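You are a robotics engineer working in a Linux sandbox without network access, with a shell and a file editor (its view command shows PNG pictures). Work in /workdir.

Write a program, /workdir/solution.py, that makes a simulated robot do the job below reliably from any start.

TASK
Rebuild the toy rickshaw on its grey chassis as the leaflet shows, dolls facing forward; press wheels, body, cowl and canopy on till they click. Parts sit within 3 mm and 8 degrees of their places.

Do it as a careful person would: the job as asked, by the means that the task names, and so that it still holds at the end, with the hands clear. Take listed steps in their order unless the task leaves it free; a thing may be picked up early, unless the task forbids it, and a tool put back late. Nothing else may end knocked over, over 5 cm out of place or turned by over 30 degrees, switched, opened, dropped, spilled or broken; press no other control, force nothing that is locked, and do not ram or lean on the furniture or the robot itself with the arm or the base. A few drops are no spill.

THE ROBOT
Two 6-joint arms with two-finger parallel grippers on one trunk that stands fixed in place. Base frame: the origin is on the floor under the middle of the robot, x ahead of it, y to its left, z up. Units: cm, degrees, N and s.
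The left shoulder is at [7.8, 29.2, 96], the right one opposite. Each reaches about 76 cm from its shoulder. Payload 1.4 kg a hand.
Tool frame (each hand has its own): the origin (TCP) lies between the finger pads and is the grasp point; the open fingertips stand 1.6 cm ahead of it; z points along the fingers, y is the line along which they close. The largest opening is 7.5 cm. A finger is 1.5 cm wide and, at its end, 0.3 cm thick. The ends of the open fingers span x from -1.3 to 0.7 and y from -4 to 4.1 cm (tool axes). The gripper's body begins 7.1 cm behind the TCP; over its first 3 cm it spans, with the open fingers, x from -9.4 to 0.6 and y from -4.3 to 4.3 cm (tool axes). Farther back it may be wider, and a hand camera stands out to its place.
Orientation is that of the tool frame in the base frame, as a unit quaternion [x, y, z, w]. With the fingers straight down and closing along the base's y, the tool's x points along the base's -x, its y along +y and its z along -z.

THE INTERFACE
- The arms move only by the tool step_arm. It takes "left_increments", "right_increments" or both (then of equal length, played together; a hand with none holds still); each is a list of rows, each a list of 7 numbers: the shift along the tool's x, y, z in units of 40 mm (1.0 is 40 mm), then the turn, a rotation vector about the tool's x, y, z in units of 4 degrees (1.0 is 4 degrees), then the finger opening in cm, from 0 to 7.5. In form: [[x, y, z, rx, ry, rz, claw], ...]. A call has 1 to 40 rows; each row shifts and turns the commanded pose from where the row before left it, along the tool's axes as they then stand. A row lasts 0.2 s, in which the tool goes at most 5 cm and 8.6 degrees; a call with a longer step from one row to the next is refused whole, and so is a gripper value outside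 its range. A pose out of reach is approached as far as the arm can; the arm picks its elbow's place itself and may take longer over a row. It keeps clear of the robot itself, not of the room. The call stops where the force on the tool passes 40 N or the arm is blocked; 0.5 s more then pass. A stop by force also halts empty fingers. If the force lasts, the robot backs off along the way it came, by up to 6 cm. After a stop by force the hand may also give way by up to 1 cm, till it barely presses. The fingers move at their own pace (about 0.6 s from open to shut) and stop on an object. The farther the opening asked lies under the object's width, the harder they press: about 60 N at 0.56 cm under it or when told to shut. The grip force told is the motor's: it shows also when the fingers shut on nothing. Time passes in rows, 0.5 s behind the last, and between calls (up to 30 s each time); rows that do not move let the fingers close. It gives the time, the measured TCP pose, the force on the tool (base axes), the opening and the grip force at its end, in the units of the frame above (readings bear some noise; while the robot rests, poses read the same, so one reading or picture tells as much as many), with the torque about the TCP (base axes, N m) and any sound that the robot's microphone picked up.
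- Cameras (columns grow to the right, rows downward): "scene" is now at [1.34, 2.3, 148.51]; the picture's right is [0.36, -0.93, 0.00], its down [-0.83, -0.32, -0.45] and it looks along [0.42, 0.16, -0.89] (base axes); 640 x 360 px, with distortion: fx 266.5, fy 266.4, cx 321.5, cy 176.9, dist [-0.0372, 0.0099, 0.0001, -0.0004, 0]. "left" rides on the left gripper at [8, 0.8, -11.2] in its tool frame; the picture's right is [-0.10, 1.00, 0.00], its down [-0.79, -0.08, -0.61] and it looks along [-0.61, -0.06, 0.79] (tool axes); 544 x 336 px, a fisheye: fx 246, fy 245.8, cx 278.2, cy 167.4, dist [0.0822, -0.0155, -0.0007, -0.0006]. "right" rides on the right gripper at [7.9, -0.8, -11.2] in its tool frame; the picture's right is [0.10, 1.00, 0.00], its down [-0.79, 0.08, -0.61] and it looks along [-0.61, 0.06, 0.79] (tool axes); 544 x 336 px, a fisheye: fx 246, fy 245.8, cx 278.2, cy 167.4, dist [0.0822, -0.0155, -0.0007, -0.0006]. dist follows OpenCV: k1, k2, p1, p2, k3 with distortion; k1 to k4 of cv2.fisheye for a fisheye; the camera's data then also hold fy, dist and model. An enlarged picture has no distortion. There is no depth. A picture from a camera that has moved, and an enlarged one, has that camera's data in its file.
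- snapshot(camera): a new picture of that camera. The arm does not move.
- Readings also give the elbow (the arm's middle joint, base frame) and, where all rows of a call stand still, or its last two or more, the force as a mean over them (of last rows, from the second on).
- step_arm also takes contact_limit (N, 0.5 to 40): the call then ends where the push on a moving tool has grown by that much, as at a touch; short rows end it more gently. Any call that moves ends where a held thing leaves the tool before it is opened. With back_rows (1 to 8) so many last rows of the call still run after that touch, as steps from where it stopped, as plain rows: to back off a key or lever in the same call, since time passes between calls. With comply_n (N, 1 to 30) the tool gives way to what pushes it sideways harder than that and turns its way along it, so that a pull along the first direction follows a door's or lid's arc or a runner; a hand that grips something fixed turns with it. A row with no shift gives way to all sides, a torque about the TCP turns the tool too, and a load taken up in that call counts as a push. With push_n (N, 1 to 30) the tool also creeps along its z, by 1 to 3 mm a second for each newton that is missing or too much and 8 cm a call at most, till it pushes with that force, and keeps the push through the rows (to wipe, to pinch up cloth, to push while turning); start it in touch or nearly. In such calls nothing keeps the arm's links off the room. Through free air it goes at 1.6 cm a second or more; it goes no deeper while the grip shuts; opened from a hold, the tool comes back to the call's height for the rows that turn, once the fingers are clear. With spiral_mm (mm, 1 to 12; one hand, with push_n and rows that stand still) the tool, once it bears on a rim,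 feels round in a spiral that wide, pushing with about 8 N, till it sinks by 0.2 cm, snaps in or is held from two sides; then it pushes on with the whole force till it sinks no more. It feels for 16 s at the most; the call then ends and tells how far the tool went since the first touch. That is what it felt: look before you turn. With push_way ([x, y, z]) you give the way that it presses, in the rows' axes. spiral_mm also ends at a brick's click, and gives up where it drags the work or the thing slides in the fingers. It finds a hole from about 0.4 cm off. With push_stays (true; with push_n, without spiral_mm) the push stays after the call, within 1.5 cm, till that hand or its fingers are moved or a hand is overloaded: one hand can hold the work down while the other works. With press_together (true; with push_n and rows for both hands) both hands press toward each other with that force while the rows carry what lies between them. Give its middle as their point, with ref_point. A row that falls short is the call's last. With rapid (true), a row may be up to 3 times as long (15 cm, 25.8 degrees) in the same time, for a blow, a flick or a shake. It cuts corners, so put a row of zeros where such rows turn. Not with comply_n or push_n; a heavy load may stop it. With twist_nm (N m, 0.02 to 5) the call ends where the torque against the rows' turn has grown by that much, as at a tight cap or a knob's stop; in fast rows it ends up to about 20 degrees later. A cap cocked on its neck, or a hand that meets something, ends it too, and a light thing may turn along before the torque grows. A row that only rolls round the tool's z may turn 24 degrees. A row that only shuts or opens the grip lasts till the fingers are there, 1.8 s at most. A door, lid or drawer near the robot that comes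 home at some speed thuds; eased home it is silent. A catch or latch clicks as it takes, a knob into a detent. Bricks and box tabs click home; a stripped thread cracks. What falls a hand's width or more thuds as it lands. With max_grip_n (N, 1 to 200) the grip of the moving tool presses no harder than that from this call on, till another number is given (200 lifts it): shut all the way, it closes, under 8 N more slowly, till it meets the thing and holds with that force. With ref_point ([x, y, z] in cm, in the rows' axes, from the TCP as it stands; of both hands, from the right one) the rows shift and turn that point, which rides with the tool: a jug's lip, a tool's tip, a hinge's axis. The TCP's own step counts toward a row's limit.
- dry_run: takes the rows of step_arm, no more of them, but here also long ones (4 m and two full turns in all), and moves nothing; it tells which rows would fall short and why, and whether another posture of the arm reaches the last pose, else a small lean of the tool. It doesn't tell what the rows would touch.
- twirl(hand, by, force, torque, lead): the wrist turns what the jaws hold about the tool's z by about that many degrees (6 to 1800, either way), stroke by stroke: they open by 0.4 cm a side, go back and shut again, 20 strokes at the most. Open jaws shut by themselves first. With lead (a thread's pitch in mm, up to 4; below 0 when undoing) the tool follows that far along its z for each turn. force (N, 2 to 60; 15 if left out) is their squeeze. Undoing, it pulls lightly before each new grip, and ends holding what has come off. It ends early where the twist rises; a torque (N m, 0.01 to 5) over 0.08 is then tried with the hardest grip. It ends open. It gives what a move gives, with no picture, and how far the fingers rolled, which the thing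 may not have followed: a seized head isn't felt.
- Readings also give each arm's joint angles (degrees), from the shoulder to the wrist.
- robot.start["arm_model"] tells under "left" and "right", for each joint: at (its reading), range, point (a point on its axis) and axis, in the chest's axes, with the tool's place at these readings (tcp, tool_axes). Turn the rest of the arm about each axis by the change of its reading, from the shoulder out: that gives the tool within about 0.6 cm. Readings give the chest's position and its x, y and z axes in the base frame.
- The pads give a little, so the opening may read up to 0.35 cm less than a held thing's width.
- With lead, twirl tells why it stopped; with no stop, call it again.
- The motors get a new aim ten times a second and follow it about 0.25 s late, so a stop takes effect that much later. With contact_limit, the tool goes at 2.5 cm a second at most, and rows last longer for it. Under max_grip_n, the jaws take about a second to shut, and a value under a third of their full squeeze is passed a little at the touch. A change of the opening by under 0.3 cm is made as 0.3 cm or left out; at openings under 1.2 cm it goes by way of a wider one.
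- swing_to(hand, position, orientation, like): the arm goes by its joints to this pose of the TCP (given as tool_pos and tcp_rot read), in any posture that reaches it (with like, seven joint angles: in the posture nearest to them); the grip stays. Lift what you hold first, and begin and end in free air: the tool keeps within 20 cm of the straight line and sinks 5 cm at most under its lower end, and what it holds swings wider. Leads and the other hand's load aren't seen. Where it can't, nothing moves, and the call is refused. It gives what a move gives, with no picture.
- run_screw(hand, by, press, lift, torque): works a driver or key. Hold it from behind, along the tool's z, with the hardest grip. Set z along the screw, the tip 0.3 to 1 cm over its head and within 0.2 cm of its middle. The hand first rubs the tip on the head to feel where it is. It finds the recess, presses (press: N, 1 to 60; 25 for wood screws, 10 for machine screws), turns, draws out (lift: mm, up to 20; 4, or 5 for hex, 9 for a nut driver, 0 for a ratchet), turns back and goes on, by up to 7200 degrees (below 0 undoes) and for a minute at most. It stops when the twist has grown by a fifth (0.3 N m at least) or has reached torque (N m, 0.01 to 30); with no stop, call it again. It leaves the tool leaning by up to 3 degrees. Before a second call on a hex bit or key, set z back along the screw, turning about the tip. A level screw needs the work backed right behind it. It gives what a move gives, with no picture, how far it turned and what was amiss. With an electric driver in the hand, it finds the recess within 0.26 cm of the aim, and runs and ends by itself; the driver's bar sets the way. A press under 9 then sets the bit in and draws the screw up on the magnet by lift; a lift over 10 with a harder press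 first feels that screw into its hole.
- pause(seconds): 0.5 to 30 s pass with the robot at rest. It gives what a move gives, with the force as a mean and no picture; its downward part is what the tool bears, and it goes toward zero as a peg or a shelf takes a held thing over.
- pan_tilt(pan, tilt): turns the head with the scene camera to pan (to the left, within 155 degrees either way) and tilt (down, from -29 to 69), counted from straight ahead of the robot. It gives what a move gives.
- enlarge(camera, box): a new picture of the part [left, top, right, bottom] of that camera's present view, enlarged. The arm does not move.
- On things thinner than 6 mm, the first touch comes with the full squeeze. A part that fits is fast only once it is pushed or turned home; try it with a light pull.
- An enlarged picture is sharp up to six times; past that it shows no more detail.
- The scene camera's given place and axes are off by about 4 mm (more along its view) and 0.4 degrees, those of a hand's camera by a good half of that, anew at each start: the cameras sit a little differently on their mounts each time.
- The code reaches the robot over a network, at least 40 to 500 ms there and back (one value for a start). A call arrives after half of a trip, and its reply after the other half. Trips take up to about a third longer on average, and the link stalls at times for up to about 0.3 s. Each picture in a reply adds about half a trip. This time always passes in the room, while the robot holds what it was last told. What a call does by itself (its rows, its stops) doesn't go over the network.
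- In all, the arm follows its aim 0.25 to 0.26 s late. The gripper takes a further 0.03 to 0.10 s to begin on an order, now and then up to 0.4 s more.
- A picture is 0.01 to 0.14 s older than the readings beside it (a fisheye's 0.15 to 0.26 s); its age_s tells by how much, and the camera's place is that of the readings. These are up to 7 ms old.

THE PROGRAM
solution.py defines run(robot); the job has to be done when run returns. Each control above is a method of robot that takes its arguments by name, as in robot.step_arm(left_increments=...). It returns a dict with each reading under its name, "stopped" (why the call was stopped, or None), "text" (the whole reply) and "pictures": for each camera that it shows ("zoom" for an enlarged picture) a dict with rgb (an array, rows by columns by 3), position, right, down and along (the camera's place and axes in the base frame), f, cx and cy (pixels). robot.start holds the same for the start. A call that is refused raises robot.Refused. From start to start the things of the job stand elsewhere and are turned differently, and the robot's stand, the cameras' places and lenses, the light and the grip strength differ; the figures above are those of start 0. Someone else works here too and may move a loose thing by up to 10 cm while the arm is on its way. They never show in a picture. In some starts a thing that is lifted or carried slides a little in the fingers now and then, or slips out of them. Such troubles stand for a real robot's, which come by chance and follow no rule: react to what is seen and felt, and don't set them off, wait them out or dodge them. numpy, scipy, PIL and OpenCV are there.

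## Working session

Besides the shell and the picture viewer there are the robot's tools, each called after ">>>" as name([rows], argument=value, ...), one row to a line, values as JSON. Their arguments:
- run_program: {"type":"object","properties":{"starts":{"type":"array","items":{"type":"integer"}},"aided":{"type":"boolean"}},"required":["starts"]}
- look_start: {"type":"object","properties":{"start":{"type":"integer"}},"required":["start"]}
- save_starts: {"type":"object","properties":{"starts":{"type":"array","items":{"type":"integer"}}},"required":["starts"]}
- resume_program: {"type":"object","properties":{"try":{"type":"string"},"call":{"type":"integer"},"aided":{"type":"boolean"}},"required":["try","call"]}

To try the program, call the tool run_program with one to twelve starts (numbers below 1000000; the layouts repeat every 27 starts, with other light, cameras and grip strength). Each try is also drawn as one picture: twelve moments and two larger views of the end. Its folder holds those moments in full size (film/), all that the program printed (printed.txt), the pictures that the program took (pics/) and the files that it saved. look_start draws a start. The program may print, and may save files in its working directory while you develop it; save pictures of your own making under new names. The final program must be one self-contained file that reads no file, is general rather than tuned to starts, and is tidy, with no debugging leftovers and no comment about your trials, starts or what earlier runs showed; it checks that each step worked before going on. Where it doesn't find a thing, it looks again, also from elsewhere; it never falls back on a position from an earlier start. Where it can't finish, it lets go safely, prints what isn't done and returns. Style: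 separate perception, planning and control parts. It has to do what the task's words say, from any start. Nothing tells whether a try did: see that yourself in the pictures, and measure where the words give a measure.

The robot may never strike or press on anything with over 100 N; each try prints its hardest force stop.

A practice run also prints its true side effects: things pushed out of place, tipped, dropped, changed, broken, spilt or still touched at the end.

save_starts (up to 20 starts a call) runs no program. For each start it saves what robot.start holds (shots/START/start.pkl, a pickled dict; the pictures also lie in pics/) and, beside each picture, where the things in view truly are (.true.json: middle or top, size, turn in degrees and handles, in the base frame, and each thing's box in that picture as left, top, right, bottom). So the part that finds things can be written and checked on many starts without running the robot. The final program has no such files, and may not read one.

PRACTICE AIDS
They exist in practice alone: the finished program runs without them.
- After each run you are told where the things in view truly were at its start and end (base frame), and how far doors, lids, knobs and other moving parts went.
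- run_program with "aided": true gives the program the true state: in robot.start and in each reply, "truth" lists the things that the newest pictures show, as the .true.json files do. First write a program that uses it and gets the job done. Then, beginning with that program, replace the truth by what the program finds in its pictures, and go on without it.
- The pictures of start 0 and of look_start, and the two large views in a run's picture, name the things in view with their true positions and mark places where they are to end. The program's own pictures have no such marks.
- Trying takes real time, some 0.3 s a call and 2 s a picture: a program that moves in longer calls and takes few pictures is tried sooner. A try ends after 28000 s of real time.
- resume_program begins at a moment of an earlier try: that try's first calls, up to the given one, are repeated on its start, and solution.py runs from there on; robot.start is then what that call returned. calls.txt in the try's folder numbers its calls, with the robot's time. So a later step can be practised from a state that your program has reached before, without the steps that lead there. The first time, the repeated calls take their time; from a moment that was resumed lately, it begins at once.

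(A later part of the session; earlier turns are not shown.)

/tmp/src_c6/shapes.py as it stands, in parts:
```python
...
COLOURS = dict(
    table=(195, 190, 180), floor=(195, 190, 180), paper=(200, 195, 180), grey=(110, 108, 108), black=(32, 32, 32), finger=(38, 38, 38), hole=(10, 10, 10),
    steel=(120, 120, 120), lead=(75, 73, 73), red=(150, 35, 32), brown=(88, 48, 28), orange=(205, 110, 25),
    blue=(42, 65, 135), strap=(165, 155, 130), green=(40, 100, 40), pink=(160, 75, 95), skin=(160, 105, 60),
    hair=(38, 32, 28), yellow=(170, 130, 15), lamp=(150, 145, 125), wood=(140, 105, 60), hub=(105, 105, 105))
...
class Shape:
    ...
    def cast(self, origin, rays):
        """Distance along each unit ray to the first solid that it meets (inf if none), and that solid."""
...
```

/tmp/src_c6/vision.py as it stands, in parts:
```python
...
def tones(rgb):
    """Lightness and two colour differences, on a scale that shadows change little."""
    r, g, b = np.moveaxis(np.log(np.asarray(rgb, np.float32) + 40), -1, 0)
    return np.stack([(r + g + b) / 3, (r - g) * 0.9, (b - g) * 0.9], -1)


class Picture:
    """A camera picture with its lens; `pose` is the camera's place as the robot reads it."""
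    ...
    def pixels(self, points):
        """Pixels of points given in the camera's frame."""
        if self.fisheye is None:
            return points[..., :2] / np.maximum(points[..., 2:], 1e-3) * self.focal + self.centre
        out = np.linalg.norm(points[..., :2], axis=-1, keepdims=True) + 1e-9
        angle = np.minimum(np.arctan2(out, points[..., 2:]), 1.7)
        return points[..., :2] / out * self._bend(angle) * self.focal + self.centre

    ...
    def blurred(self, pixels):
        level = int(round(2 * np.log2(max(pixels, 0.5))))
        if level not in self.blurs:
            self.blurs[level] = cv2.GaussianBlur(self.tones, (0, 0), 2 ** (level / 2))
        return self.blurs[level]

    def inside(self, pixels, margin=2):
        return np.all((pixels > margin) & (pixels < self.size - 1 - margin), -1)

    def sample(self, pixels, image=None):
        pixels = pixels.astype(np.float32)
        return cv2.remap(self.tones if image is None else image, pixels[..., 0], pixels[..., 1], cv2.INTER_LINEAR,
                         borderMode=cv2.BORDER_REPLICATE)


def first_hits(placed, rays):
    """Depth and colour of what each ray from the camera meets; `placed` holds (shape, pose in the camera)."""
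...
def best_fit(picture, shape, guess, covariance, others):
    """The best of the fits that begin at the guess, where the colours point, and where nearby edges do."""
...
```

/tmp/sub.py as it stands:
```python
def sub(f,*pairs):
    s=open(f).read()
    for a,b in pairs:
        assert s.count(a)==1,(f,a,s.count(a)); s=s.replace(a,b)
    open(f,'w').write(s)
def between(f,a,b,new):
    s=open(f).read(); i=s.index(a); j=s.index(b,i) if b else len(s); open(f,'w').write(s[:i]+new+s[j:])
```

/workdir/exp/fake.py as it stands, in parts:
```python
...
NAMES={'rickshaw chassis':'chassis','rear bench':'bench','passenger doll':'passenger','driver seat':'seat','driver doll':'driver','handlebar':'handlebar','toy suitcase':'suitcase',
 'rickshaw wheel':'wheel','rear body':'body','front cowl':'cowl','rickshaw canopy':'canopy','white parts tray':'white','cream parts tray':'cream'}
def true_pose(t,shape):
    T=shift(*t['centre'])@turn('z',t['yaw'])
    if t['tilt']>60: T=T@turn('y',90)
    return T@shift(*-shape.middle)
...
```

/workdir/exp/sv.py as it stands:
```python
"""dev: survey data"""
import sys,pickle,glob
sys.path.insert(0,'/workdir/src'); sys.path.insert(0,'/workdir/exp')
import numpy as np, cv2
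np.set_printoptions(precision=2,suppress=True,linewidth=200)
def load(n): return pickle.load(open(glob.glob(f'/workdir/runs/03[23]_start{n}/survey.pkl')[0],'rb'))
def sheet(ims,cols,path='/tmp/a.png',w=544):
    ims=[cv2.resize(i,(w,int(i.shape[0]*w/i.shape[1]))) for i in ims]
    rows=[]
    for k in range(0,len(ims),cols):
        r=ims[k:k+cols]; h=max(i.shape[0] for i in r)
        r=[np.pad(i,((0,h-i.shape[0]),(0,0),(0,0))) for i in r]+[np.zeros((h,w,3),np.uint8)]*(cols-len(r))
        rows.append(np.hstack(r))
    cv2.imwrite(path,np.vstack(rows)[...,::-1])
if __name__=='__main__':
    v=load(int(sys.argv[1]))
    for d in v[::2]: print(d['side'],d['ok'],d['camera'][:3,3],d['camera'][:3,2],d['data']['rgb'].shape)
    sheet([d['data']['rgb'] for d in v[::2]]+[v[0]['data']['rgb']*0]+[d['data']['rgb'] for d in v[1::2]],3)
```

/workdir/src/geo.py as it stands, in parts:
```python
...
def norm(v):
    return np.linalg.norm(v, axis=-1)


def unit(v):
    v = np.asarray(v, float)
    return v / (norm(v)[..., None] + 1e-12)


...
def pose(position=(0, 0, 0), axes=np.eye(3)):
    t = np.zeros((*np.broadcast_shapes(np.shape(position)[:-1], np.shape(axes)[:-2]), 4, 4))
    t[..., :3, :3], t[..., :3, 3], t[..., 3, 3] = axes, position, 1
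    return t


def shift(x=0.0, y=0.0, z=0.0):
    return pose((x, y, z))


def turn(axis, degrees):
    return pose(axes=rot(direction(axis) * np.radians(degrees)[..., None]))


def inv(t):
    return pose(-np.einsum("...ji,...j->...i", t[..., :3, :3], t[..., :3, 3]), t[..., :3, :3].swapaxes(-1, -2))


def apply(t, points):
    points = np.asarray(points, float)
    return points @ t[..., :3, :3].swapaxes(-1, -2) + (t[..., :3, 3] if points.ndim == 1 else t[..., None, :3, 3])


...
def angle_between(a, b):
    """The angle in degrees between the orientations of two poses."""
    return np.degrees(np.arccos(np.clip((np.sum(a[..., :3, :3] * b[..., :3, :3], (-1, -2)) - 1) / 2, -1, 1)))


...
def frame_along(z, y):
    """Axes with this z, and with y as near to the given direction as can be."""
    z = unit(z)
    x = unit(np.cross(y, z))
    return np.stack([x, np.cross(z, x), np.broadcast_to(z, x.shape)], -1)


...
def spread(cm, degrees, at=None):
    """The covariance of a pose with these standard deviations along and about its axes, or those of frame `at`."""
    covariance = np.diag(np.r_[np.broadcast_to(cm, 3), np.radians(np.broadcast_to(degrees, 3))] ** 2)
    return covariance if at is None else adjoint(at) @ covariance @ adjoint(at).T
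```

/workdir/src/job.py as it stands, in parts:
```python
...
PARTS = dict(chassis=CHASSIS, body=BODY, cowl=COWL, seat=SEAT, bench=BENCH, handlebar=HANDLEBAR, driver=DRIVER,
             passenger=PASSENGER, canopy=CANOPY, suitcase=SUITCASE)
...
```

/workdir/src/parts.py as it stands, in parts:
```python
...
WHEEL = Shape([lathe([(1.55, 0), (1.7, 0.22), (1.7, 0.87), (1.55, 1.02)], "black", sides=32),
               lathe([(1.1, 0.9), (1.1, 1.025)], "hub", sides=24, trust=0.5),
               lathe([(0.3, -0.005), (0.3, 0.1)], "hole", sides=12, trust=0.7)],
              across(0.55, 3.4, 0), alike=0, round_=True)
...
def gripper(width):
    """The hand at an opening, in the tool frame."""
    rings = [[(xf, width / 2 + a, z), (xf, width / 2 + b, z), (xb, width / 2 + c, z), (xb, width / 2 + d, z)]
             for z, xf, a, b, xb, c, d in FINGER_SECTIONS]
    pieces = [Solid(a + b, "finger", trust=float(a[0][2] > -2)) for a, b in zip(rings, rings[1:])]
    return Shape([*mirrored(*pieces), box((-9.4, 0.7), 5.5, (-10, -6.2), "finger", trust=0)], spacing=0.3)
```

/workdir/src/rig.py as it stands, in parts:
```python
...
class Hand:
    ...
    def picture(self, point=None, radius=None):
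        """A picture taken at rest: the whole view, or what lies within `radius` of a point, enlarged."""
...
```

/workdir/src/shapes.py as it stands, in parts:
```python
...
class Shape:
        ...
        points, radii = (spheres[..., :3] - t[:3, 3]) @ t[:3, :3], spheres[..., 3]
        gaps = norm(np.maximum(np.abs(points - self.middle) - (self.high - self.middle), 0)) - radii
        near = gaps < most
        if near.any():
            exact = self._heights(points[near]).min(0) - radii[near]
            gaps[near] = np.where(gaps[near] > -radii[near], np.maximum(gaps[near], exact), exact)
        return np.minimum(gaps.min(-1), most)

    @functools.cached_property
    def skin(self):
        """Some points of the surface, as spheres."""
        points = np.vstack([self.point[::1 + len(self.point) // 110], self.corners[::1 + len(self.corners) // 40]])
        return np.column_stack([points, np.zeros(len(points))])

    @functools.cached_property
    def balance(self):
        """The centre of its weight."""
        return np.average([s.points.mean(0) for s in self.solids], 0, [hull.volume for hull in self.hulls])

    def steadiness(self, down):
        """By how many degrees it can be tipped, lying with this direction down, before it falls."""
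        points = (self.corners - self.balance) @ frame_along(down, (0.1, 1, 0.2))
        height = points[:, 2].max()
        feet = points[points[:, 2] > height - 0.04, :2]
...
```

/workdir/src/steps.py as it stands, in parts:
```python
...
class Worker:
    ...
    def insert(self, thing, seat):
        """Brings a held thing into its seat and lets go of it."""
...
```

View /tmp/a.png

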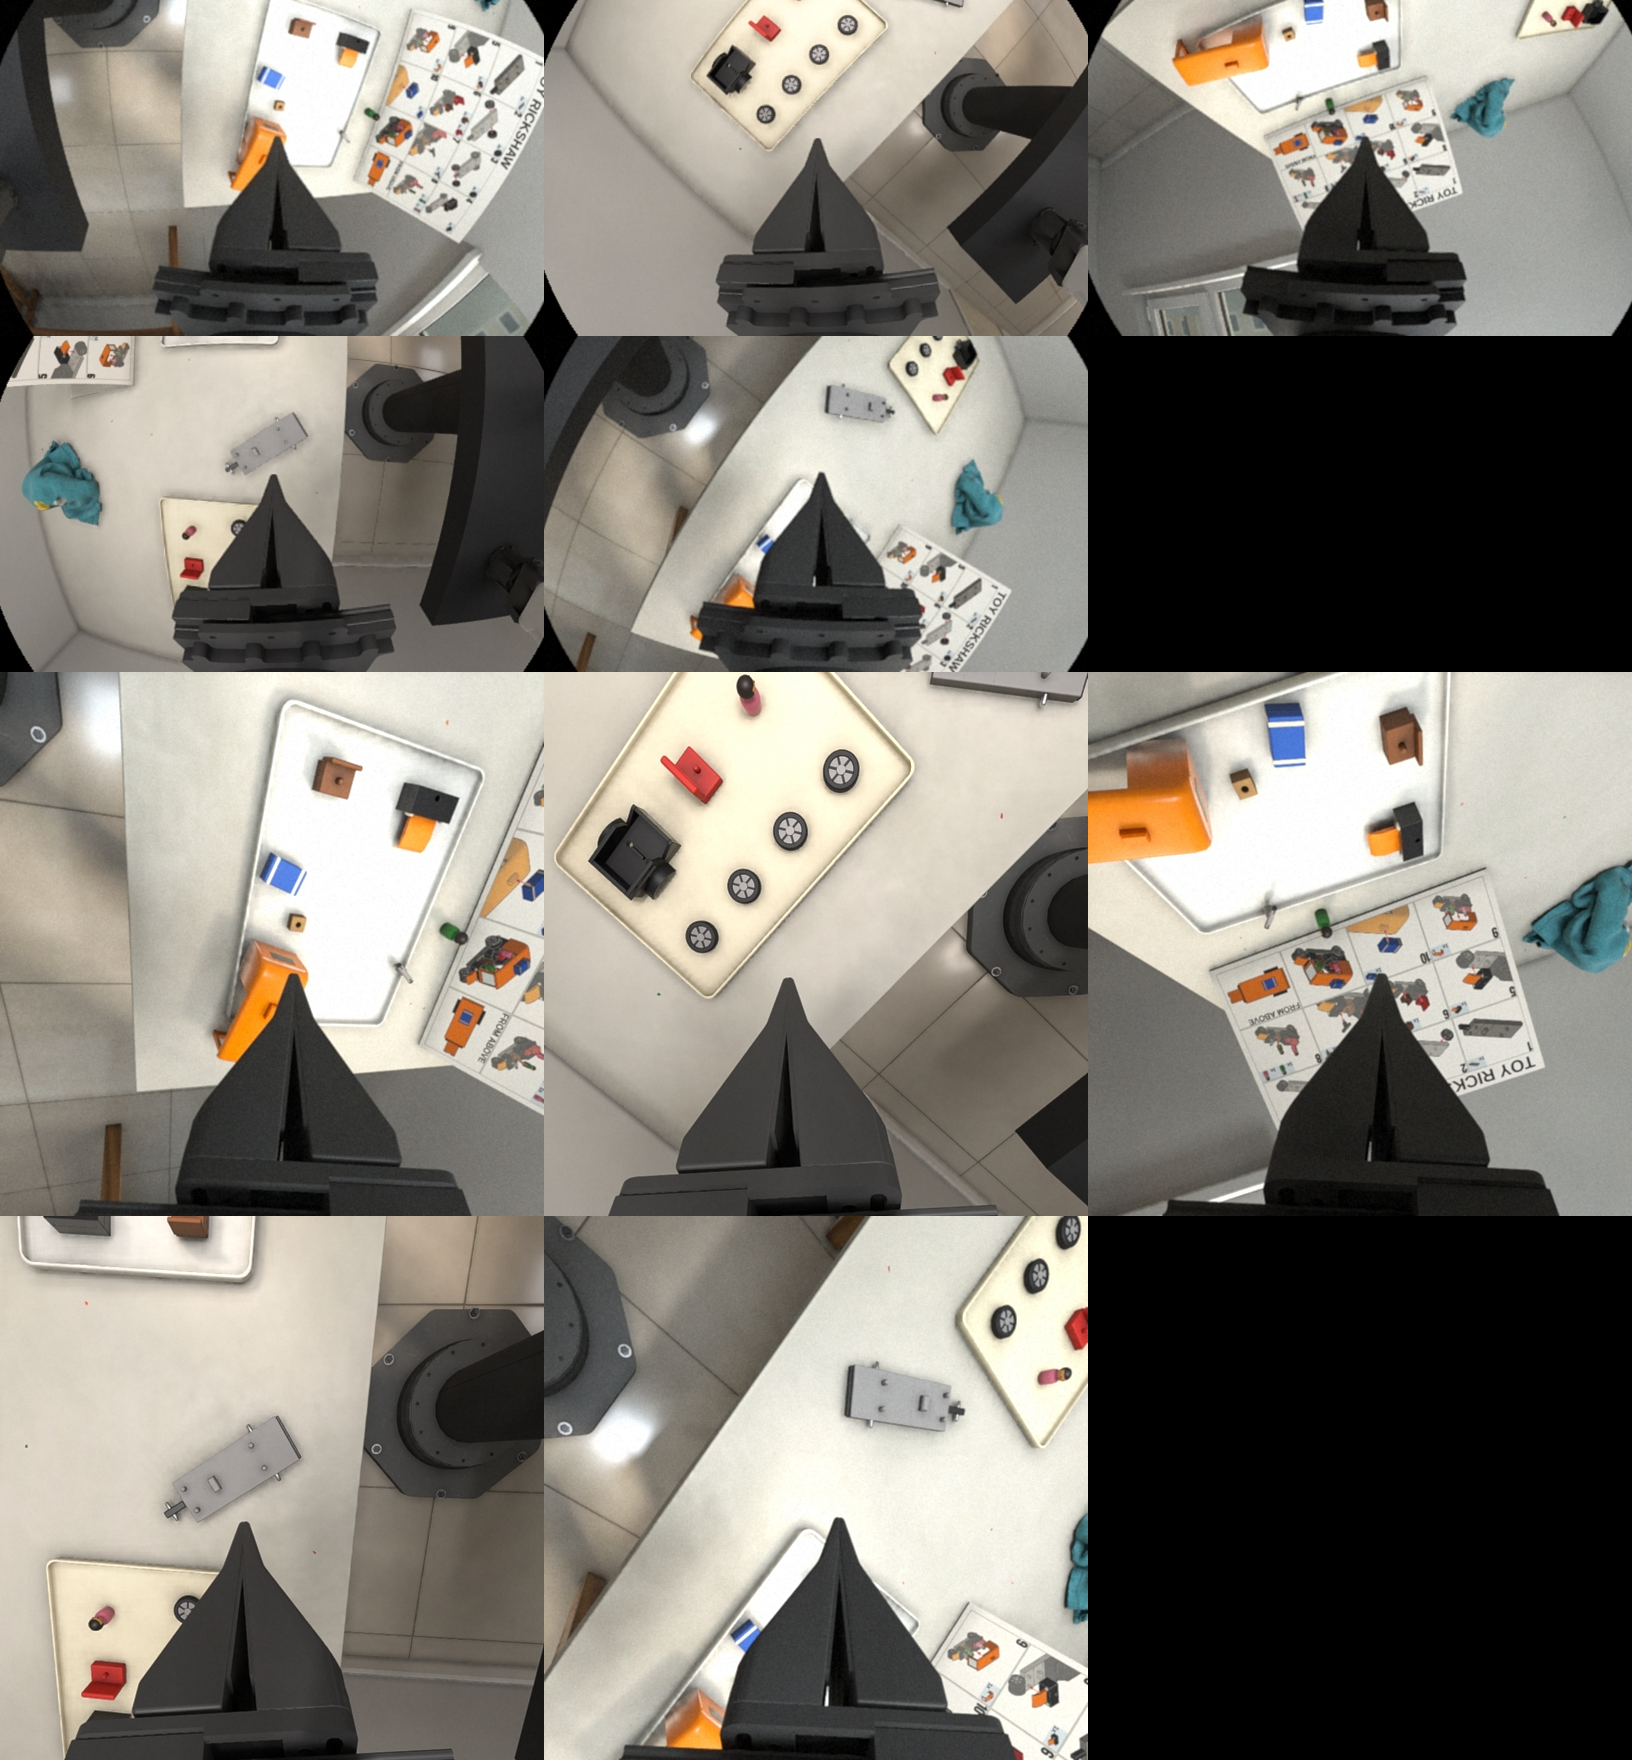

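```bash
cd /workdir && python -c "
import sys; sys.path.insert(0,'exp')
from sv import *
sheet([load(n)[1]['data']['rgb'] for n in range(17) if n!=3],4,w=480)
sheet([load(n)[4]['data']['rgb'] for n in range(17) if n!=3],4,'/tmp/b.png',w=480)
"
```

```text
(no output)
```

View /tmp/a.png

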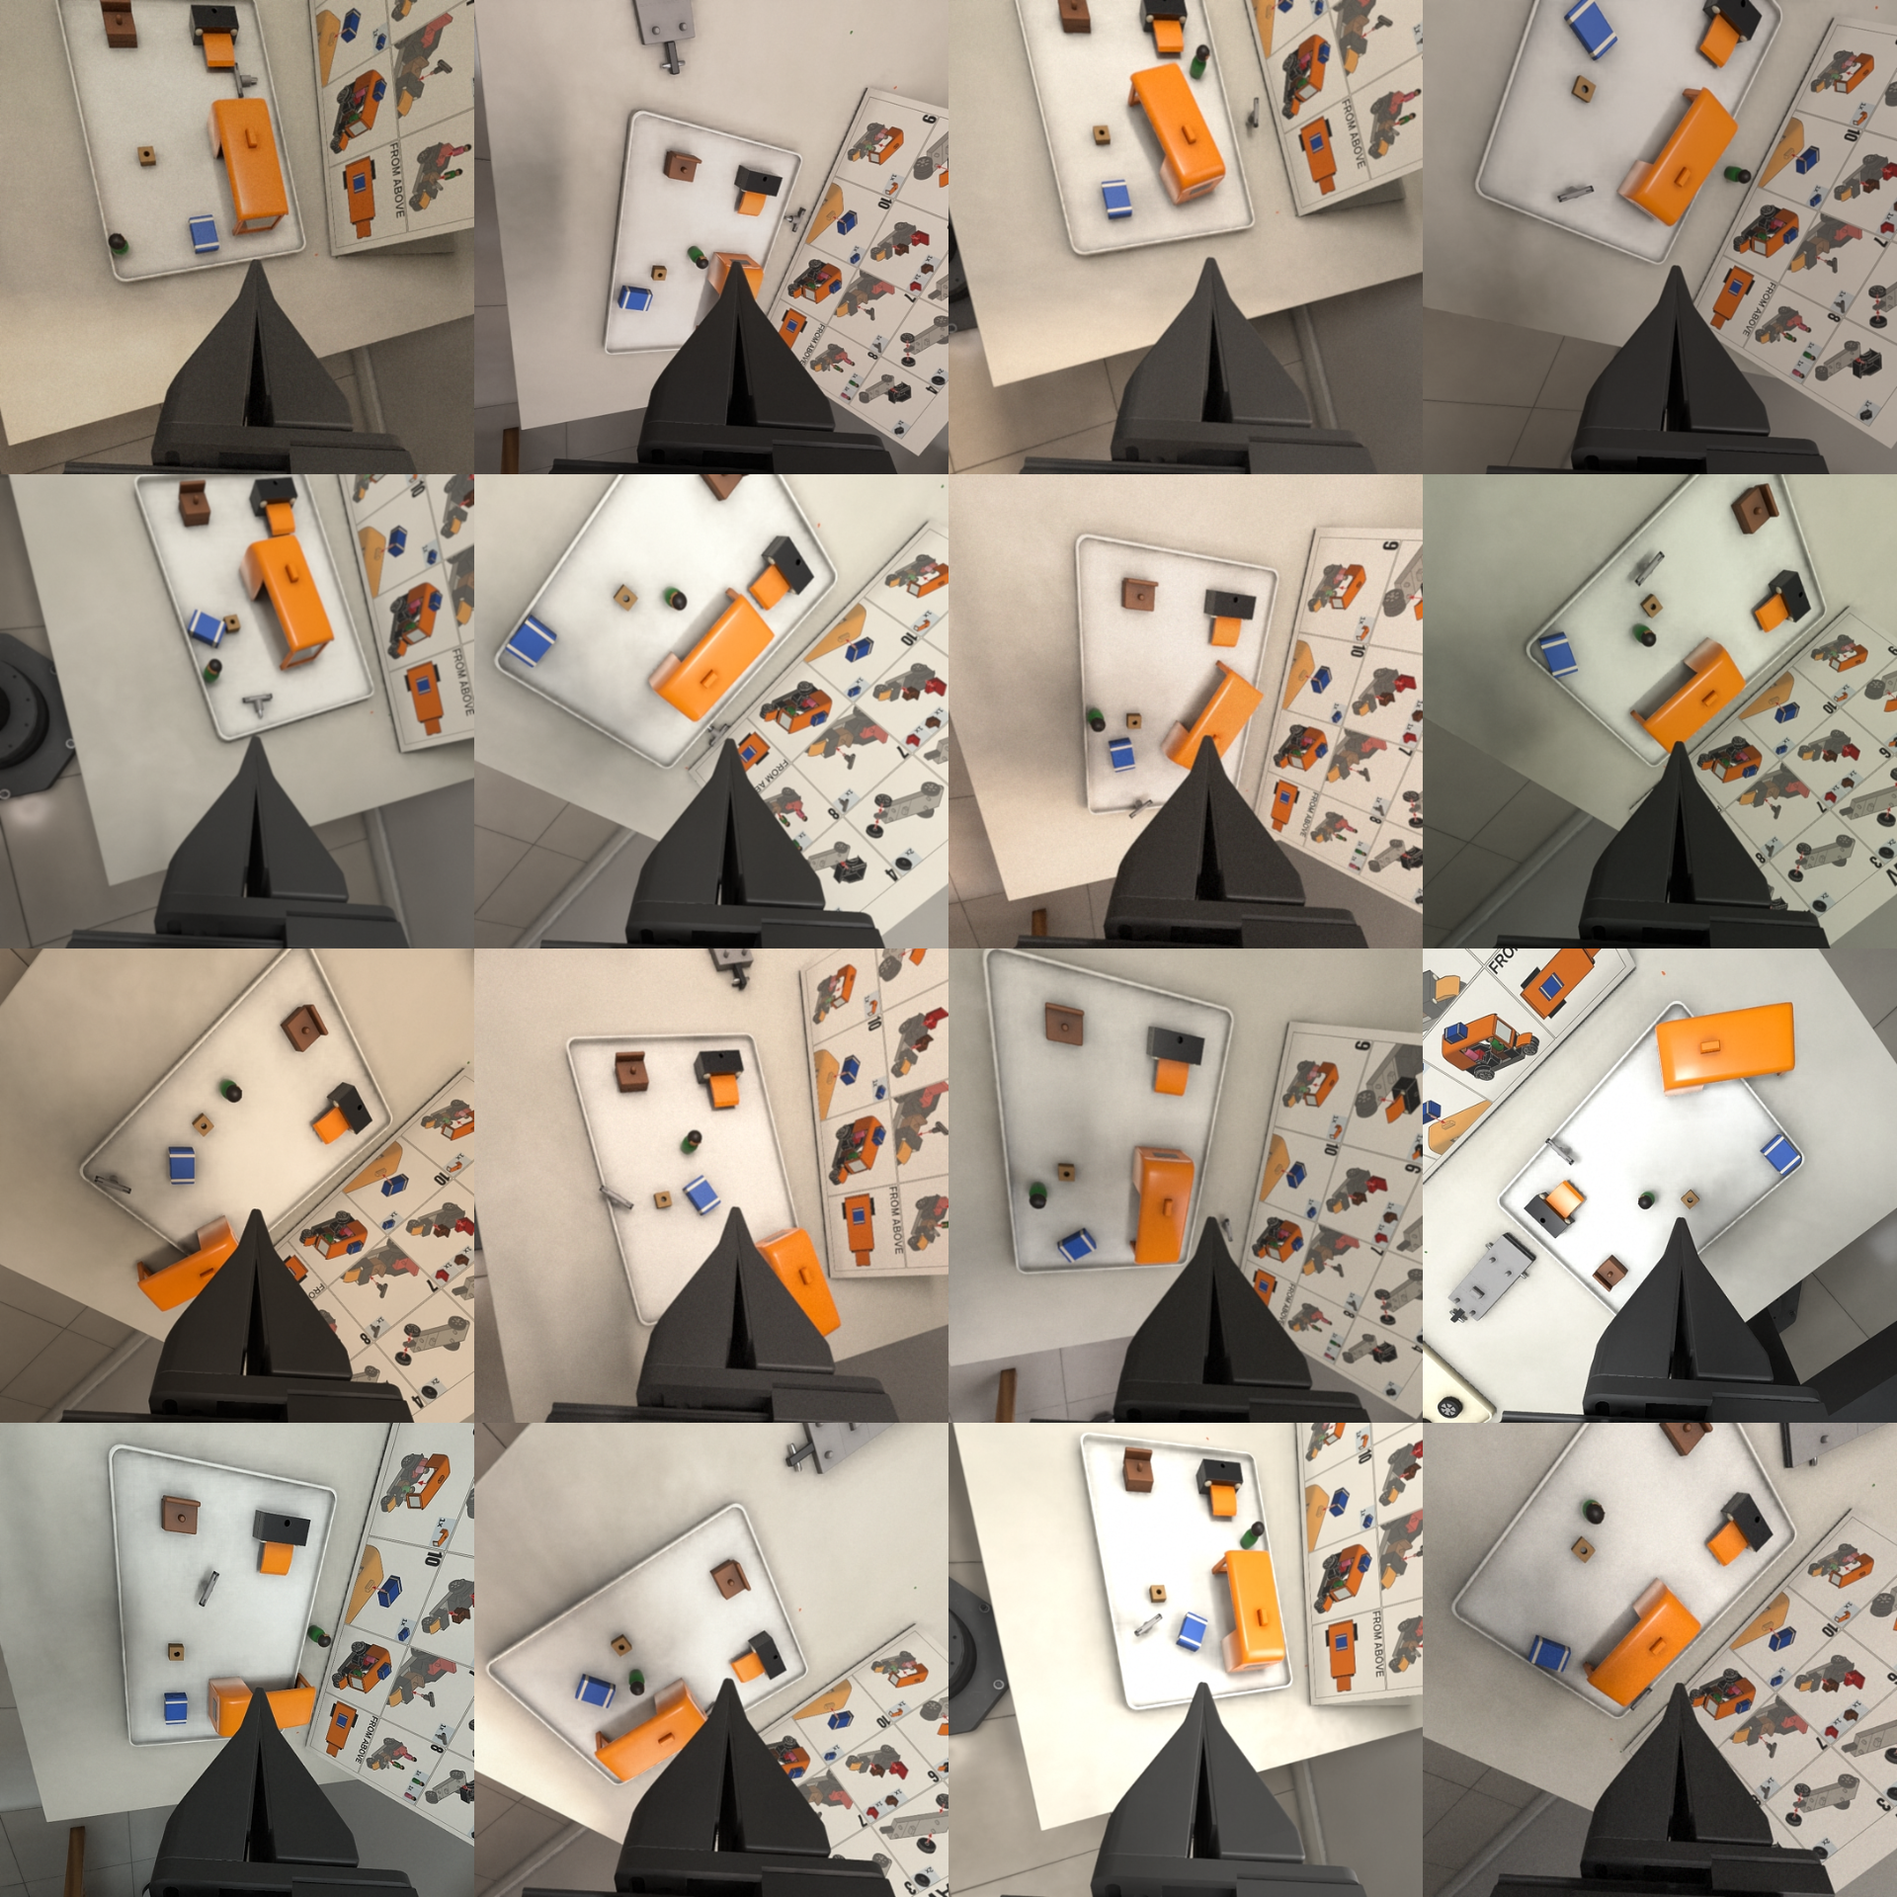

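```bash
cd /workdir && cat > /tmp/o.py <<'E'
import sys; sys.path.insert(0,'/workdir/exp')
from sv import *
from vision import *
ims=[]
for n in range(17):
    v=load(n)
    X,Y=np.meshgrid(np.arange(100,10,-.4),np.arange(100,-60,-.4),indexing='ij'); P=np.dstack([X,Y,X*0+74])
    out=np.zeros((*X.shape,3),np.uint8); best=np.full(X.shape,9e9)
    for k in (0,2,6,8):
        d=v[k]; pic=Picture(d['data']); loc=apply(inv(d['camera']),P.reshape(-1,3)).reshape(P.shape); px=pic.pixels(loc)
        im=pic.sample(px,pic.rgb); bad=(np.abs(px[...,0]-275)<(px[...,1]-125)*.7)&(np.abs(px[...,0]-275)<125)
        q=np.where(pic.inside(px)&~bad&(norm(px-pic.centre)<290),norm(P-np.array(d['point'])),9e9); out[q<best]=im[q<best]; best=np.minimum(best,q)
    for x in (20,30,40): out[int((100-x)/.4),::6]=(255,0,0)
    for y in (58,70,80,-50): out[::6,int((100-y)/.4)]=(0,0,255)
    cv2.putText(out,str(n),(5,20),0,.7,(255,255,0),2); ims.append(out)
sheet(ims,4,w=400)
E
python /tmp/o.py
```

```text
(no output)
```

View /tmp/a.png

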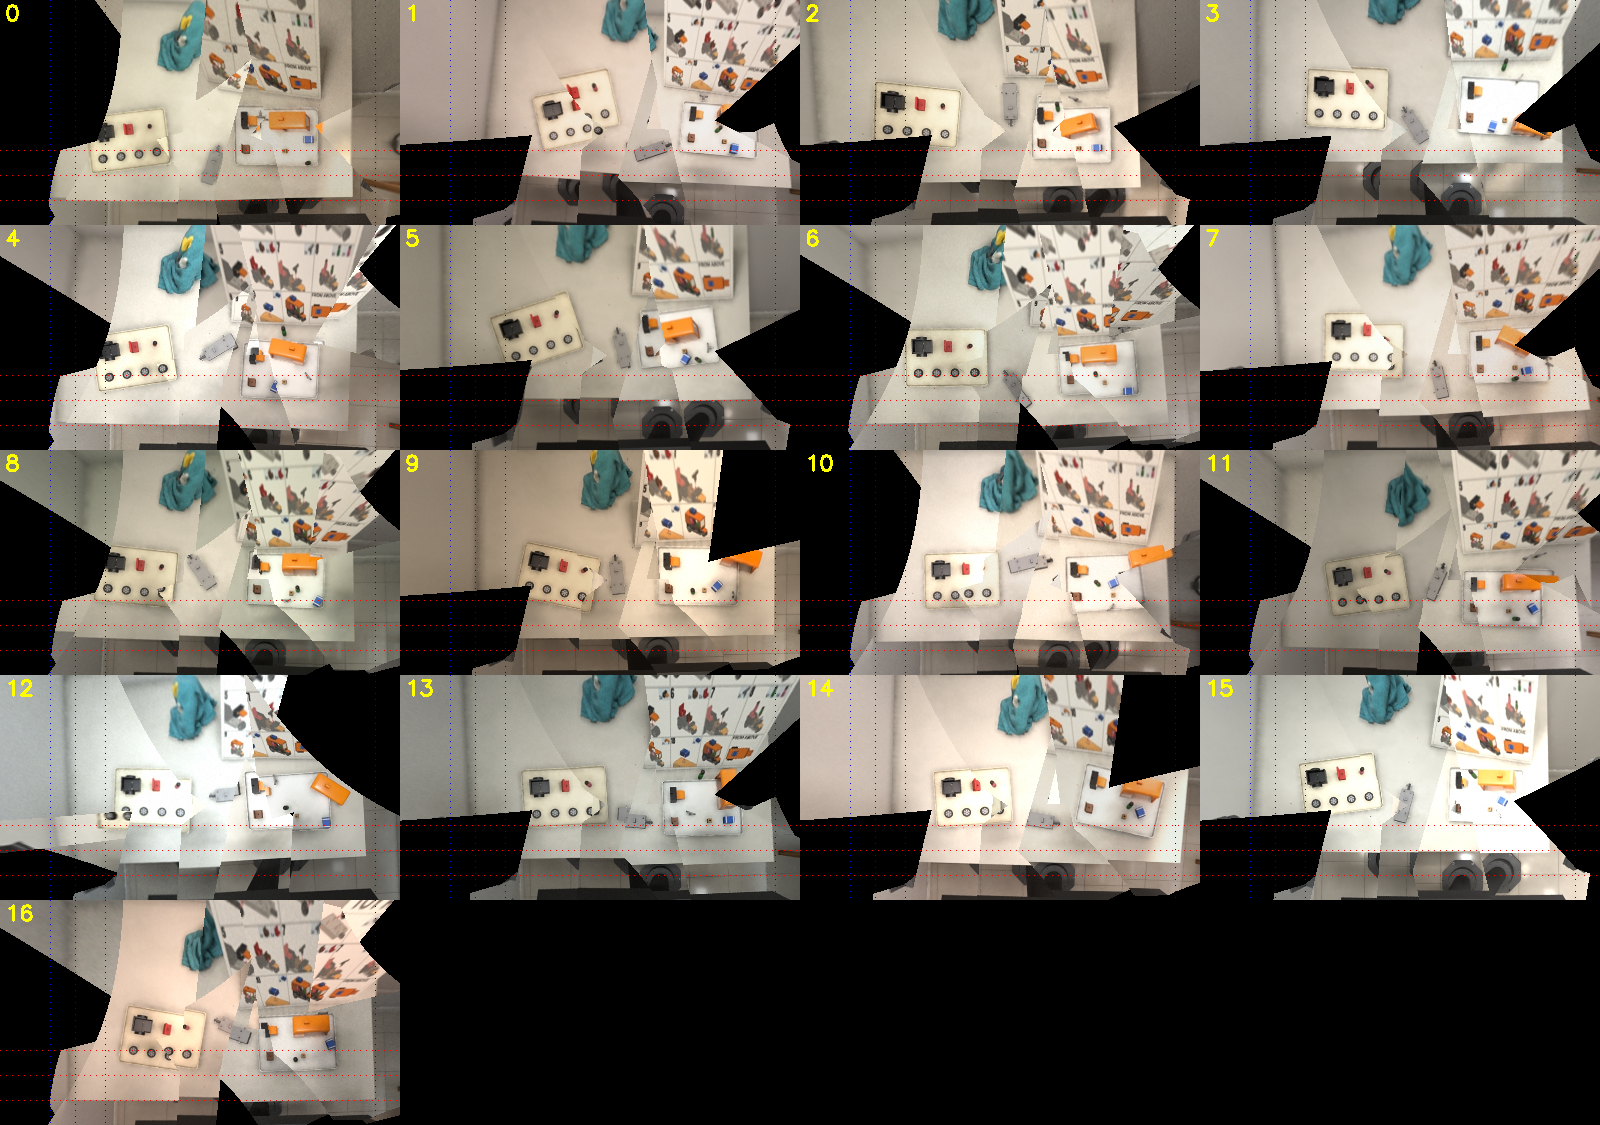

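```bash
cd /workdir && cat > src/spot.py <<'E'
import cv2
import numpy as np
from geo import *
from vision import *


def resemblance(seen, colours):
    """How much tones, taken relative to the table's, look like each of some colours: from 0 to 1."""
    wanted = tones(colours) - tones(COLOURS["table"])
    off, strength, hue = seen[..., None, :] - wanted, norm(wanted[:, 1:]), unit(wanted[:, 1:] + 1e-6)
    paler, beside = np.sum(off[..., 1:] * hue, -1), off[..., 1] * hue[:, 1] - off[..., 2] * hue[:, 0]
    misfit = (off[..., 0] / 0.33) ** 2 + (paler / (0.09 + 0.33 * strength)) ** 2 + (beside / (0.09 + 0.1 * strength)) ** 2
    return np.exp(-0.5 * misfit) * (1 - bareness(seen))[..., None]


def bareness(seen):
    """How much such tones look like the table, a tray or a shadow on them."""
    return np.clip((seen[..., 0] + 0.42) / 0.27, 0, 1) * np.clip((0.4 - norm(seen[..., 1:])) / 0.2, 0, 1)


class Overview:
    """A picture of the table from above, made ready for seeking things in it. Poses are in the camera's frame:
    `table` is a level one on the table's top, and `known` holds the shapes and poses of what is known to be there."""

    STRIDE = 3

    def __init__(self, picture, table, known):
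        self.picture, self.table, self.known = picture, table, known
        self.pixels = np.stack(np.meshgrid(*(np.arange(1, size, self.STRIDE) for size in picture.size)), -1)
        self.rays = picture.rays(self.pixels)
        self.cover = first_hits(known, self.rays.reshape(-1, 3))[0].reshape(self.rays.shape[:2])
        self.scale = picture.focal[0] / np.median(self.distances(self.rays, 0))
        coarse = picture.sample(self.pixels, picture.blurred(1.4))
        white = np.median(coarse[(coarse[..., 0] >= np.percentile(coarse[..., 0], 65))], 0)
        size = self.scale / self.STRIDE
        light = cv2.morphologyEx(coarse[..., 0], cv2.MORPH_CLOSE, np.ones((int(9 * size),) * 2))
        light = cv2.GaussianBlur(np.maximum(light, white[0] - 0.3), (0, 0), 2 * size)
        self.tones = picture.tones - white
        self.tones[..., 0] += white[0] - cv2.resize(light, tuple(picture.size))

    def distances(self, rays, height):
        """How far along each ray it is to this height over the table."""
        return (self.table[:3, 3] @ self.table[:3, 2] + height) / np.minimum(rays @ self.table[:3, 2], -0.05)

    def seen(self, pixels, blur):
        return self.picture.sample(pixels, cv2.GaussianBlur(self.tones, (0, 0), blur))

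    def spots(self, shape, likely, count):
        """Rays toward the patches that have the colours and the size of a shape. `likely` is a test for points."""
        size = shape.reach * self.scale / self.STRIDE
        distances = self.distances(self.rays, 1.2)
        alike = resemblance(self.seen(self.pixels, 1), shape.main_colours).max(-1).astype(np.float32)
        alike *= cv2.erode(np.uint8(self.cover > distances - 0.3), np.ones((3, 3)))
        merit = cv2.GaussianBlur(alike, (0, 0), 0.3 * size) - cv2.GaussianBlur(alike, (0, 0), 1.2 * size)
        peaks = (merit >= cv2.dilate(merit, np.ones((int(size) | 1,) * 2))) & (merit > 0.06)
        peaks[peaks] = likely(apply(inv(self.table), self.rays[peaks] * distances[peaks, None]))
        return self.rays[peaks][np.argsort(-merit[peaks])[:count]]

    def guesses(self, shape, ray):
        """Tries a shape in each rest and heading near a ray; gives merits and poses, the best first."""
        cell, inner, slide = shape.reach / 10, 12, 5
        axes = frame_along(ray, (0, 1, 0))
        steps = np.arange(-inner - slide, inner + slide + 1) * cell
        distance = self.distances(ray, 1.2)
        rays = unit(ray * distance + steps[:, None, None] * axes[:, 0] + steps[:, None] * axes[:, 1])
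        pixels = self.picture.pixels(rays)
        seen = self.seen(pixels, max(0.5, 0.35 * cell * self.scale))
        colours, kinds = np.unique(shape.colours, axis=0, return_inverse=True)
        layers = np.dstack([resemblance(seen, colours), bareness(seen)])
        cover = first_hits(self.known, rays.reshape(-1, 3))[0].reshape(rays.shape[:2]) * self.picture.inside(pixels)
        layers[np.isfinite(cover), -1] = 0.7
        layers[cover < distance - 0.5, :-1] = 0.4
        windows = np.lib.stride_tricks.sliding_window_view(layers, (2 * inner + 1,) * 2, (0, 1)).reshape((2 * slide + 1) ** 2, -1)
        shifts, core, found = rays[inner:-inner, inner:-inner].reshape(-1, 3), rays[slide:-slide, slide:-slide].reshape(-1, 3), []
        for rest, _ in shape.rests:
            height = apply(rest, shape.middle)[2] + 0.2
            alike = (shape.alike or 24) if abs(rest[2, 2]) > 0.9 else 1
            for turned in pose(axes=self.table[:3, :3]) @ turn("z", np.arange(0, 360 / alike, 15)) @ rest:
                turned[:3, 3] = -turned[:3, :3] @ shape.middle
                t = pose(ray * self.distances(ray, height)) @ turned
                depth, solid = shape.cast(inv(t)[:3, 3], core @ t[:3, :3])
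                within = np.isfinite(depth)
                ring = cv2.dilate(np.uint8(within).reshape(2 * inner + 1, -1), np.ones((5, 5))).ravel() - within
                weights = np.vstack([(kinds.ravel()[solid] == np.arange(len(colours))[:, None]) * within / within.sum(), ring / ring.sum()])
                merits = windows @ weights.ravel() / 2
                best = shifts[merits.argmax()]
                found.append((merits.max(), pose(best * self.distances(best, height)) @ turned))
        return sorted(found, key=lambda entry: -entry[0])
E
python - <<'E'
exec(open('/tmp/sub.py').read())
sub('/workdir/src/shapes.py',('''    @functools.cached_property
    def balance''','''    @functools.cached_property
    def main_colours(self):
        colours, kinds = np.unique(self.colours, axis=0, return_inverse=True)
        areas = np.bincount(kinds.ravel(), [hull.area for hull in self.hulls])
        return colours[areas > 0.2 * areas.max()]

    @functools.cached_property
    def balance'''))
E
cat > exp/det.py <<'E'
"""dev: template stage of the detector against truth"""
from sv import *
from spot import *
from job import PARTS
from parts import *
from fake import NAMES,true_pose
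import time
SH={**PARTS,'wheel':WHEEL}
cv2.setNumThreads(1)
if __name__=='__main__':
  print({k:len(s.rests) for k,s in SH.items()})
  for n in map(int,sys.argv[1:]):
    v=load(n)
    for k,names in ((1,'canopy cowl seat suitcase driver handlebar'),(3,'body bench wheel passenger'),(7,'chassis')):
        d=v[k]; pic=Picture(d['data']); V=inv(d['camera']); tl=d['tools'][d['side']=='right']
        ov=Overview(pic,V@shift(z=74),[(gripper(round(tl[0],2)),V@tl[1])])
        for name in names.split():
            t0=time.time(); sh=SH[name]; T=[t for t in d['truth'] if NAMES.get(t['name'])==name]; out=[]
            for ray in ov.spots(sh,lambda p:(p[:,0]>20)&(p[:,0]<80),5):
                m,t=ov.guesses(sh,ray)[0]; t=d['camera']@t; e=min([norm(apply(t,sh.middle)-x['centre']) for x in T],default=99)
                out.append(f"{m:.2f}"+(f"*[{e:.1f} {angle_between(t,true_pose(min(T,key=lambda x:norm(apply(t,sh.middle)-x['centre'])),sh)):.0f}]" if e<4.5 else ''))
            print(n,name,len(T),*out,f'{time.time()-t0:.1f}s')
E
cd exp && OMP_NUM_THREADS=1 python det.py 0 3 12
```

```text
{'chassis': 4, 'body': 6, 'cowl': 5, 'seat': 6, 'bench': 6, 'handlebar': 3, 'driver': 4, 'passenger': 4, 'canopy': 7, 'suitcase': 6, 'wheel': 4}
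0 canopy 1 0.65*[1.2 179] 0.55 0.54 0.51 0.4s
0 cowl 1 0.46 0.58*[0.7 1] 0.46 0.59*[0.9 1] 0.53 0.2s
0 seat 1 0.68*[0.7 179] 0.68*[0.7 179] 0.49 0.56*[1.0 179] 0.45 0.2s
0 suitcase 1 0.66*[1.1 180] 0.63 0.44 0.40 0.35 0.2s
0 driver 1 0.45 0.63*[1.1 47] 0.55 0.39 0.49 0.5s
0 handlebar 1 0.65 0.67 0.61 0.59 0.57 0.1s
0 body 1 0.74*[0.5 8] 0.57 0.57 0.57 0.54 0.6s
0 bench 1 0.73*[0.8 90] 0.0s
0 wheel 4 0.64*[0.4 82] 0.74*[0.5 82] 0.77*[0.7 82] 0.51 0.65*[0.4 82] 0.1s
0 passenger 1 0.70*[0.2 8] 0.42 0.46 0.46 0.44 0.5s
0 chassis 1 0.67 0.59 0.58 0.62 0.59 0.3s
3 canopy 1 0.58*[1.7 1] 0.54 0.49 0.3s
3 cowl 1 0.79*[0.2 3] 0.40 0.46 0.48 0.47 0.3s
3 seat 1 0.73*[0.4 87] 0.49 0.50 0.43 0.55 0.2s
3 suitcase 1 0.68*[0.4 180] 0.45 0.39 0.39 0.41 0.2s
3 driver 1 0.37 0.48 0.47 0.53 0.65*[0.3 3] 0.4s
3 handlebar 1 0.62 0.55 0.57 0.59 0.52 0.1s
3 body 1 0.78*[1.8 2] 0.48 0.43 0.52 0.56 0.6s
3 bench 1 0.74*[1.3 2] 0.53 0.1s
3 wheel 4 0.74*[1.8 92] 0.70*[1.4 92] 0.69*[1.2 92] 0.67*[1.3 92] 0.57 0.1s
3 passenger 1 0.79*[1.1 2] 0.42 0.43 0.47 0.32 0.5s
3 chassis 1 0.65 0.55 0.53 0.50 0.58*[4.0 3] 0.3s
12 canopy 1 0.69*[2.2 5] 0.61 0.51 0.51 0.55 0.5s
12 cowl 1 0.62 0.51 0.49 0.46 0.49 0.2s
12 seat 1 0.48 0.72*[0.6 180] 0.50 0.40 0.45 0.2s
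12 suitcase 1 0.39 0.65*[1.9 171] 0.36 0.62 0.41 0.2s
12 driver 1 0.50 0.41 0.45 0.68*[1.1 23] 0.54 0.5s
12 handlebar 1 0.65 0.68 0.62 0.63 0.58 0.1s
12 body 1 0.65 0.75*[0.5 5] 0.52 0.54 0.59 0.6s
12 bench 1 0.70*[0.9 5] 0.53 0.1s
12 wheel 4 0.73*[1.2 95] 0.62 0.68*[1.3 95] 0.45 0.56 0.1s
12 passenger 1 0.73*[1.6 10] 0.45 0.47 0.43 0.44 0.4s
12 chassis 1 0.47 0.56 0.60*[2.9 180] 0.57 0.3s/workdir/src/spot.py:70: RuntimeWarning: invalid value encountered in multiply
  cover = first_hits(self.known, rays.reshape(-1, 3))[0].reshape(rays.shape[:2]) * self.picture.inside(pixels)
```

```bash
cd /workdir && python - <<'E'
exec(open('/tmp/sub.py').read())
sub('/workdir/src/spot.py',('''cover = first_hits(self.known, rays.reshape(-1, 3))[0].reshape(rays.shape[:2]) * self.picture.inside(pixels)''',
'''cover = np.where(self.picture.inside(pixels), first_hits(self.known, rays.reshape(-1, 3))[0].reshape(rays.shape[:2]), 0)'''))
E
cat > exp/cols.py <<'E'
"""dev: precise poses in the survey pictures from truth + fits, colour statistics"""
from det import *
from collections import defaultdict
stats=defaultdict(list); good={}
for n in range(17):
    v=load(n)
    for k in (1,3,7,9):
        d=v[k]; pic=Picture(d['data']); V=inv(d['camera']); tl=d['tools'][d['side']=='right']; hand=(gripper(round(tl[0],2)),V@tl[1])
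        T=[(NAMES[t['name']],true_pose(t,SH[NAMES[t['name']]])) for t in d['truth'] if NAMES.get(t['name']) in SH]
        T=[(a,t) for a,t in T if a!='handlebar' or t[2,2]>.9]
        # camera: scan a shift that suits all colours
        ov=Overview(pic,V@shift(z=74),[hand]); S=ov.seen(ov.pixels,1.5)
        best=(-1,None); pts=np.array([apply(t,SH[a].middle) for a,t in T]); maps=[cv2.GaussianBlur(resemblance(S,SH[a].main_colours).max(-1),(0,0),SH[a].reach*.8) for a,t in T]
        for dx in np.arange(-5,5,.3):
            for dy in np.arange(-5,5,.3):
                px=pic.pixels(apply(shift(dx,dy)@V,pts)); ok=pic.inside(px,9); s=sum(m[int(p[1]/3),int(p[0]/3)] for m,p,o in zip(maps,px,ok) if o)
                if s>best[0]: best=s,shift(dx,dy)@V
        V=best[1]; fits=[]
        for a,t in T:
            sh=SH[a]
            if not pic.inside(pic.pixels(apply(V@t,sh.middle)),10): continue
            f=best_fit(pic,sh,V@t,spread((.5,.5,.8),3,pose(sh.middle)),[hand,*((SH[b],V@u) for b,u in T if u is not t)])
            if f.agreement>.7 and f.extent>3:
                fits.append((a,f.pose,t,f.agreement))
                rays=ov.rays.reshape(-1,3); dep,sol=sh.cast(inv(f.pose)[:3,3],rays@f.pose[:3,:3]); vis=np.isfinite(dep)&~np.isfinite(ov.cover.ravel())
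                S1=ov.seen(ov.pixels,.5).reshape(-1,3)
                for c in set(s.colour for s in sh.solids):
                    m=vis&np.array([s.colour==c for s in sh.solids])[sol]
                    if m.sum()>3: stats[c+' '+(a if c in('black','orange','grey') else '')].append(np.r_[np.median(S1[m],0),S1[m].std(0)])
        good[n,k]=fits
for c,x in sorted(stats.items()):
    x=np.array(x); print(f'{c:16}',len(x),'model',tones(COLOURS[c.split()[0]])-tones(COLOURS['table']),'med',np.median(x[:,:3],0),'sd',x[:,:3].std(0),'within',np.median(x[:,3:],0),'rgb',(np.exp((lambda t:np.array([t[0]-(t[1]+t[2])/2.7+t[1]/.9,t[0]-(t[1]+t[2])/2.7,t[0]-(t[1]+t[2])/2.7+t[2]/.9]))(np.median(x[:,:3],0)+tones(COLOURS['table'])))-40).round())
pickle.dump(good,open('/tmp/good.pkl','wb'))
E
cd exp && OMP_NUM_THREADS=1 python cols.py
```

```text
black body       21 model [-1.15 -0.02  0.04] med [-0.86 -0.02  0.05] sd [0.14 0.01 0.02] within [0.24 0.01 0.03] rgb [57. 56. 58.]
black chassis    36 model [-1.15 -0.02  0.04] med [-0.7  -0.01  0.03] sd [0.15 0.01 0.01] within [0.13 0.01 0.01] rgb [74. 73. 72.]
black cowl       39 model [-1.15 -0.02  0.04] med [-1.01 -0.01  0.04] sd [0.11 0.01 0.01] within [0.15 0.05 0.04] rgb [44. 43. 43.]
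black wheel      106 model [-1.15 -0.02  0.04] med [-0.88 -0.01  0.04] sd [0.09 0.01 0.02] within [0.14 0.01 0.03] rgb [56. 55. 54.]
blue             24 model [-0.69 -0.24  0.5 ] med [-0.49 -0.2   0.38] sd [0.09 0.04 0.04] within [0.15 0.07 0.1 ] rgb [ 67.  91. 152.]
brown            39 model [-0.91  0.32 -0.19] med [-0.65  0.19 -0.08] sd [0.07 0.02 0.02] within [0.15 0.05 0.03] rgb [105.  75.  60.]
green            29 model [-0.86 -0.52 -0.46] med [-0.79 -0.19 -0.18] sd [0.09 0.04 0.05] within [0.18 0.11 0.1 ] rgb [58. 79. 54.]
grey chassis     37 model [-0.43 -0.01  0.04] med [-0.19 -0.    0.03] sd [0.07 0.01 0.  ] within [0.12 0.   0.01] rgb [151. 148. 147.]
hair             68 model [-1.15  0.05 -0.01] med [-0.97  0.03 -0.  ] sd [0.11 0.01 0.02] within [0.19 0.05 0.04] rgb [51. 46. 42.]
hole             15 model [-1.52 -0.02  0.04] med [-1.53 -0.01  0.05] sd [0.17 0.01 0.01] within [0.14 0.01 0.01] rgb [10.  9. 10.]
hub              106 model [-0.45 -0.02  0.04] med [-0.36 -0.01  0.04] sd [0.08 0.01 0.01] within [0.16 0.   0.  ] rgb [120. 118. 118.]
lamp             14 model [-0.24  0.   -0.06] med [-0.36  0.04 -0.05] sd [0.07 0.02 0.01] within [0.13 0.04 0.02] rgb [131. 121. 106.]
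lead             29 model [-0.7  -0.    0.04] med [-0.42  0.01  0.01] sd [0.15 0.08 0.06] within [0.12 0.01 0.01] rgb [115. 110. 105.]
orange canopy    24 model [-0.54  0.42 -0.71] med [-0.33  0.37 -0.6 ] sd [0.07 0.05 0.18] within [0.13 0.09 0.24] rgb [237. 140.  48.]
orange cowl      37 model [-0.54  0.42 -0.71] med [-0.45  0.36 -0.61] sd [0.08 0.06 0.14] within [0.1  0.04 0.15] rgb [206. 121.  38.]
pink             39 model [-0.45  0.48  0.18] med [-0.51  0.33  0.07] sd [0.04 0.05 0.02] within [0.11 0.09 0.06] rgb [135.  79.  82.]
red              34 model [-0.82  0.82  0.  ] med [-0.63  0.63 -0.  ] sd [0.12 0.08 0.02] within [0.13 0.13 0.03] rgb [160.  58.  53.]
skin             32 model [-0.47  0.27 -0.29] med [-0.59  0.21 -0.17] sd [0.09 0.07 0.04] within [0.1  0.05 0.06] rgb [122.  86.  59.]
steel            35 model [-0.36 -0.02  0.04] med [-0.34 -0.01  0.02] sd [0.06 0.01 0.01] within [0.17 0.01 0.01] rgb [125. 123. 119.]
strap            22 model [-0.19  0.03 -0.08] med [-0.04 -0.01  0.05] sd [0.07 0.02 0.02] within [0.12 0.01 0.04] rgb [180. 178. 181.]
```

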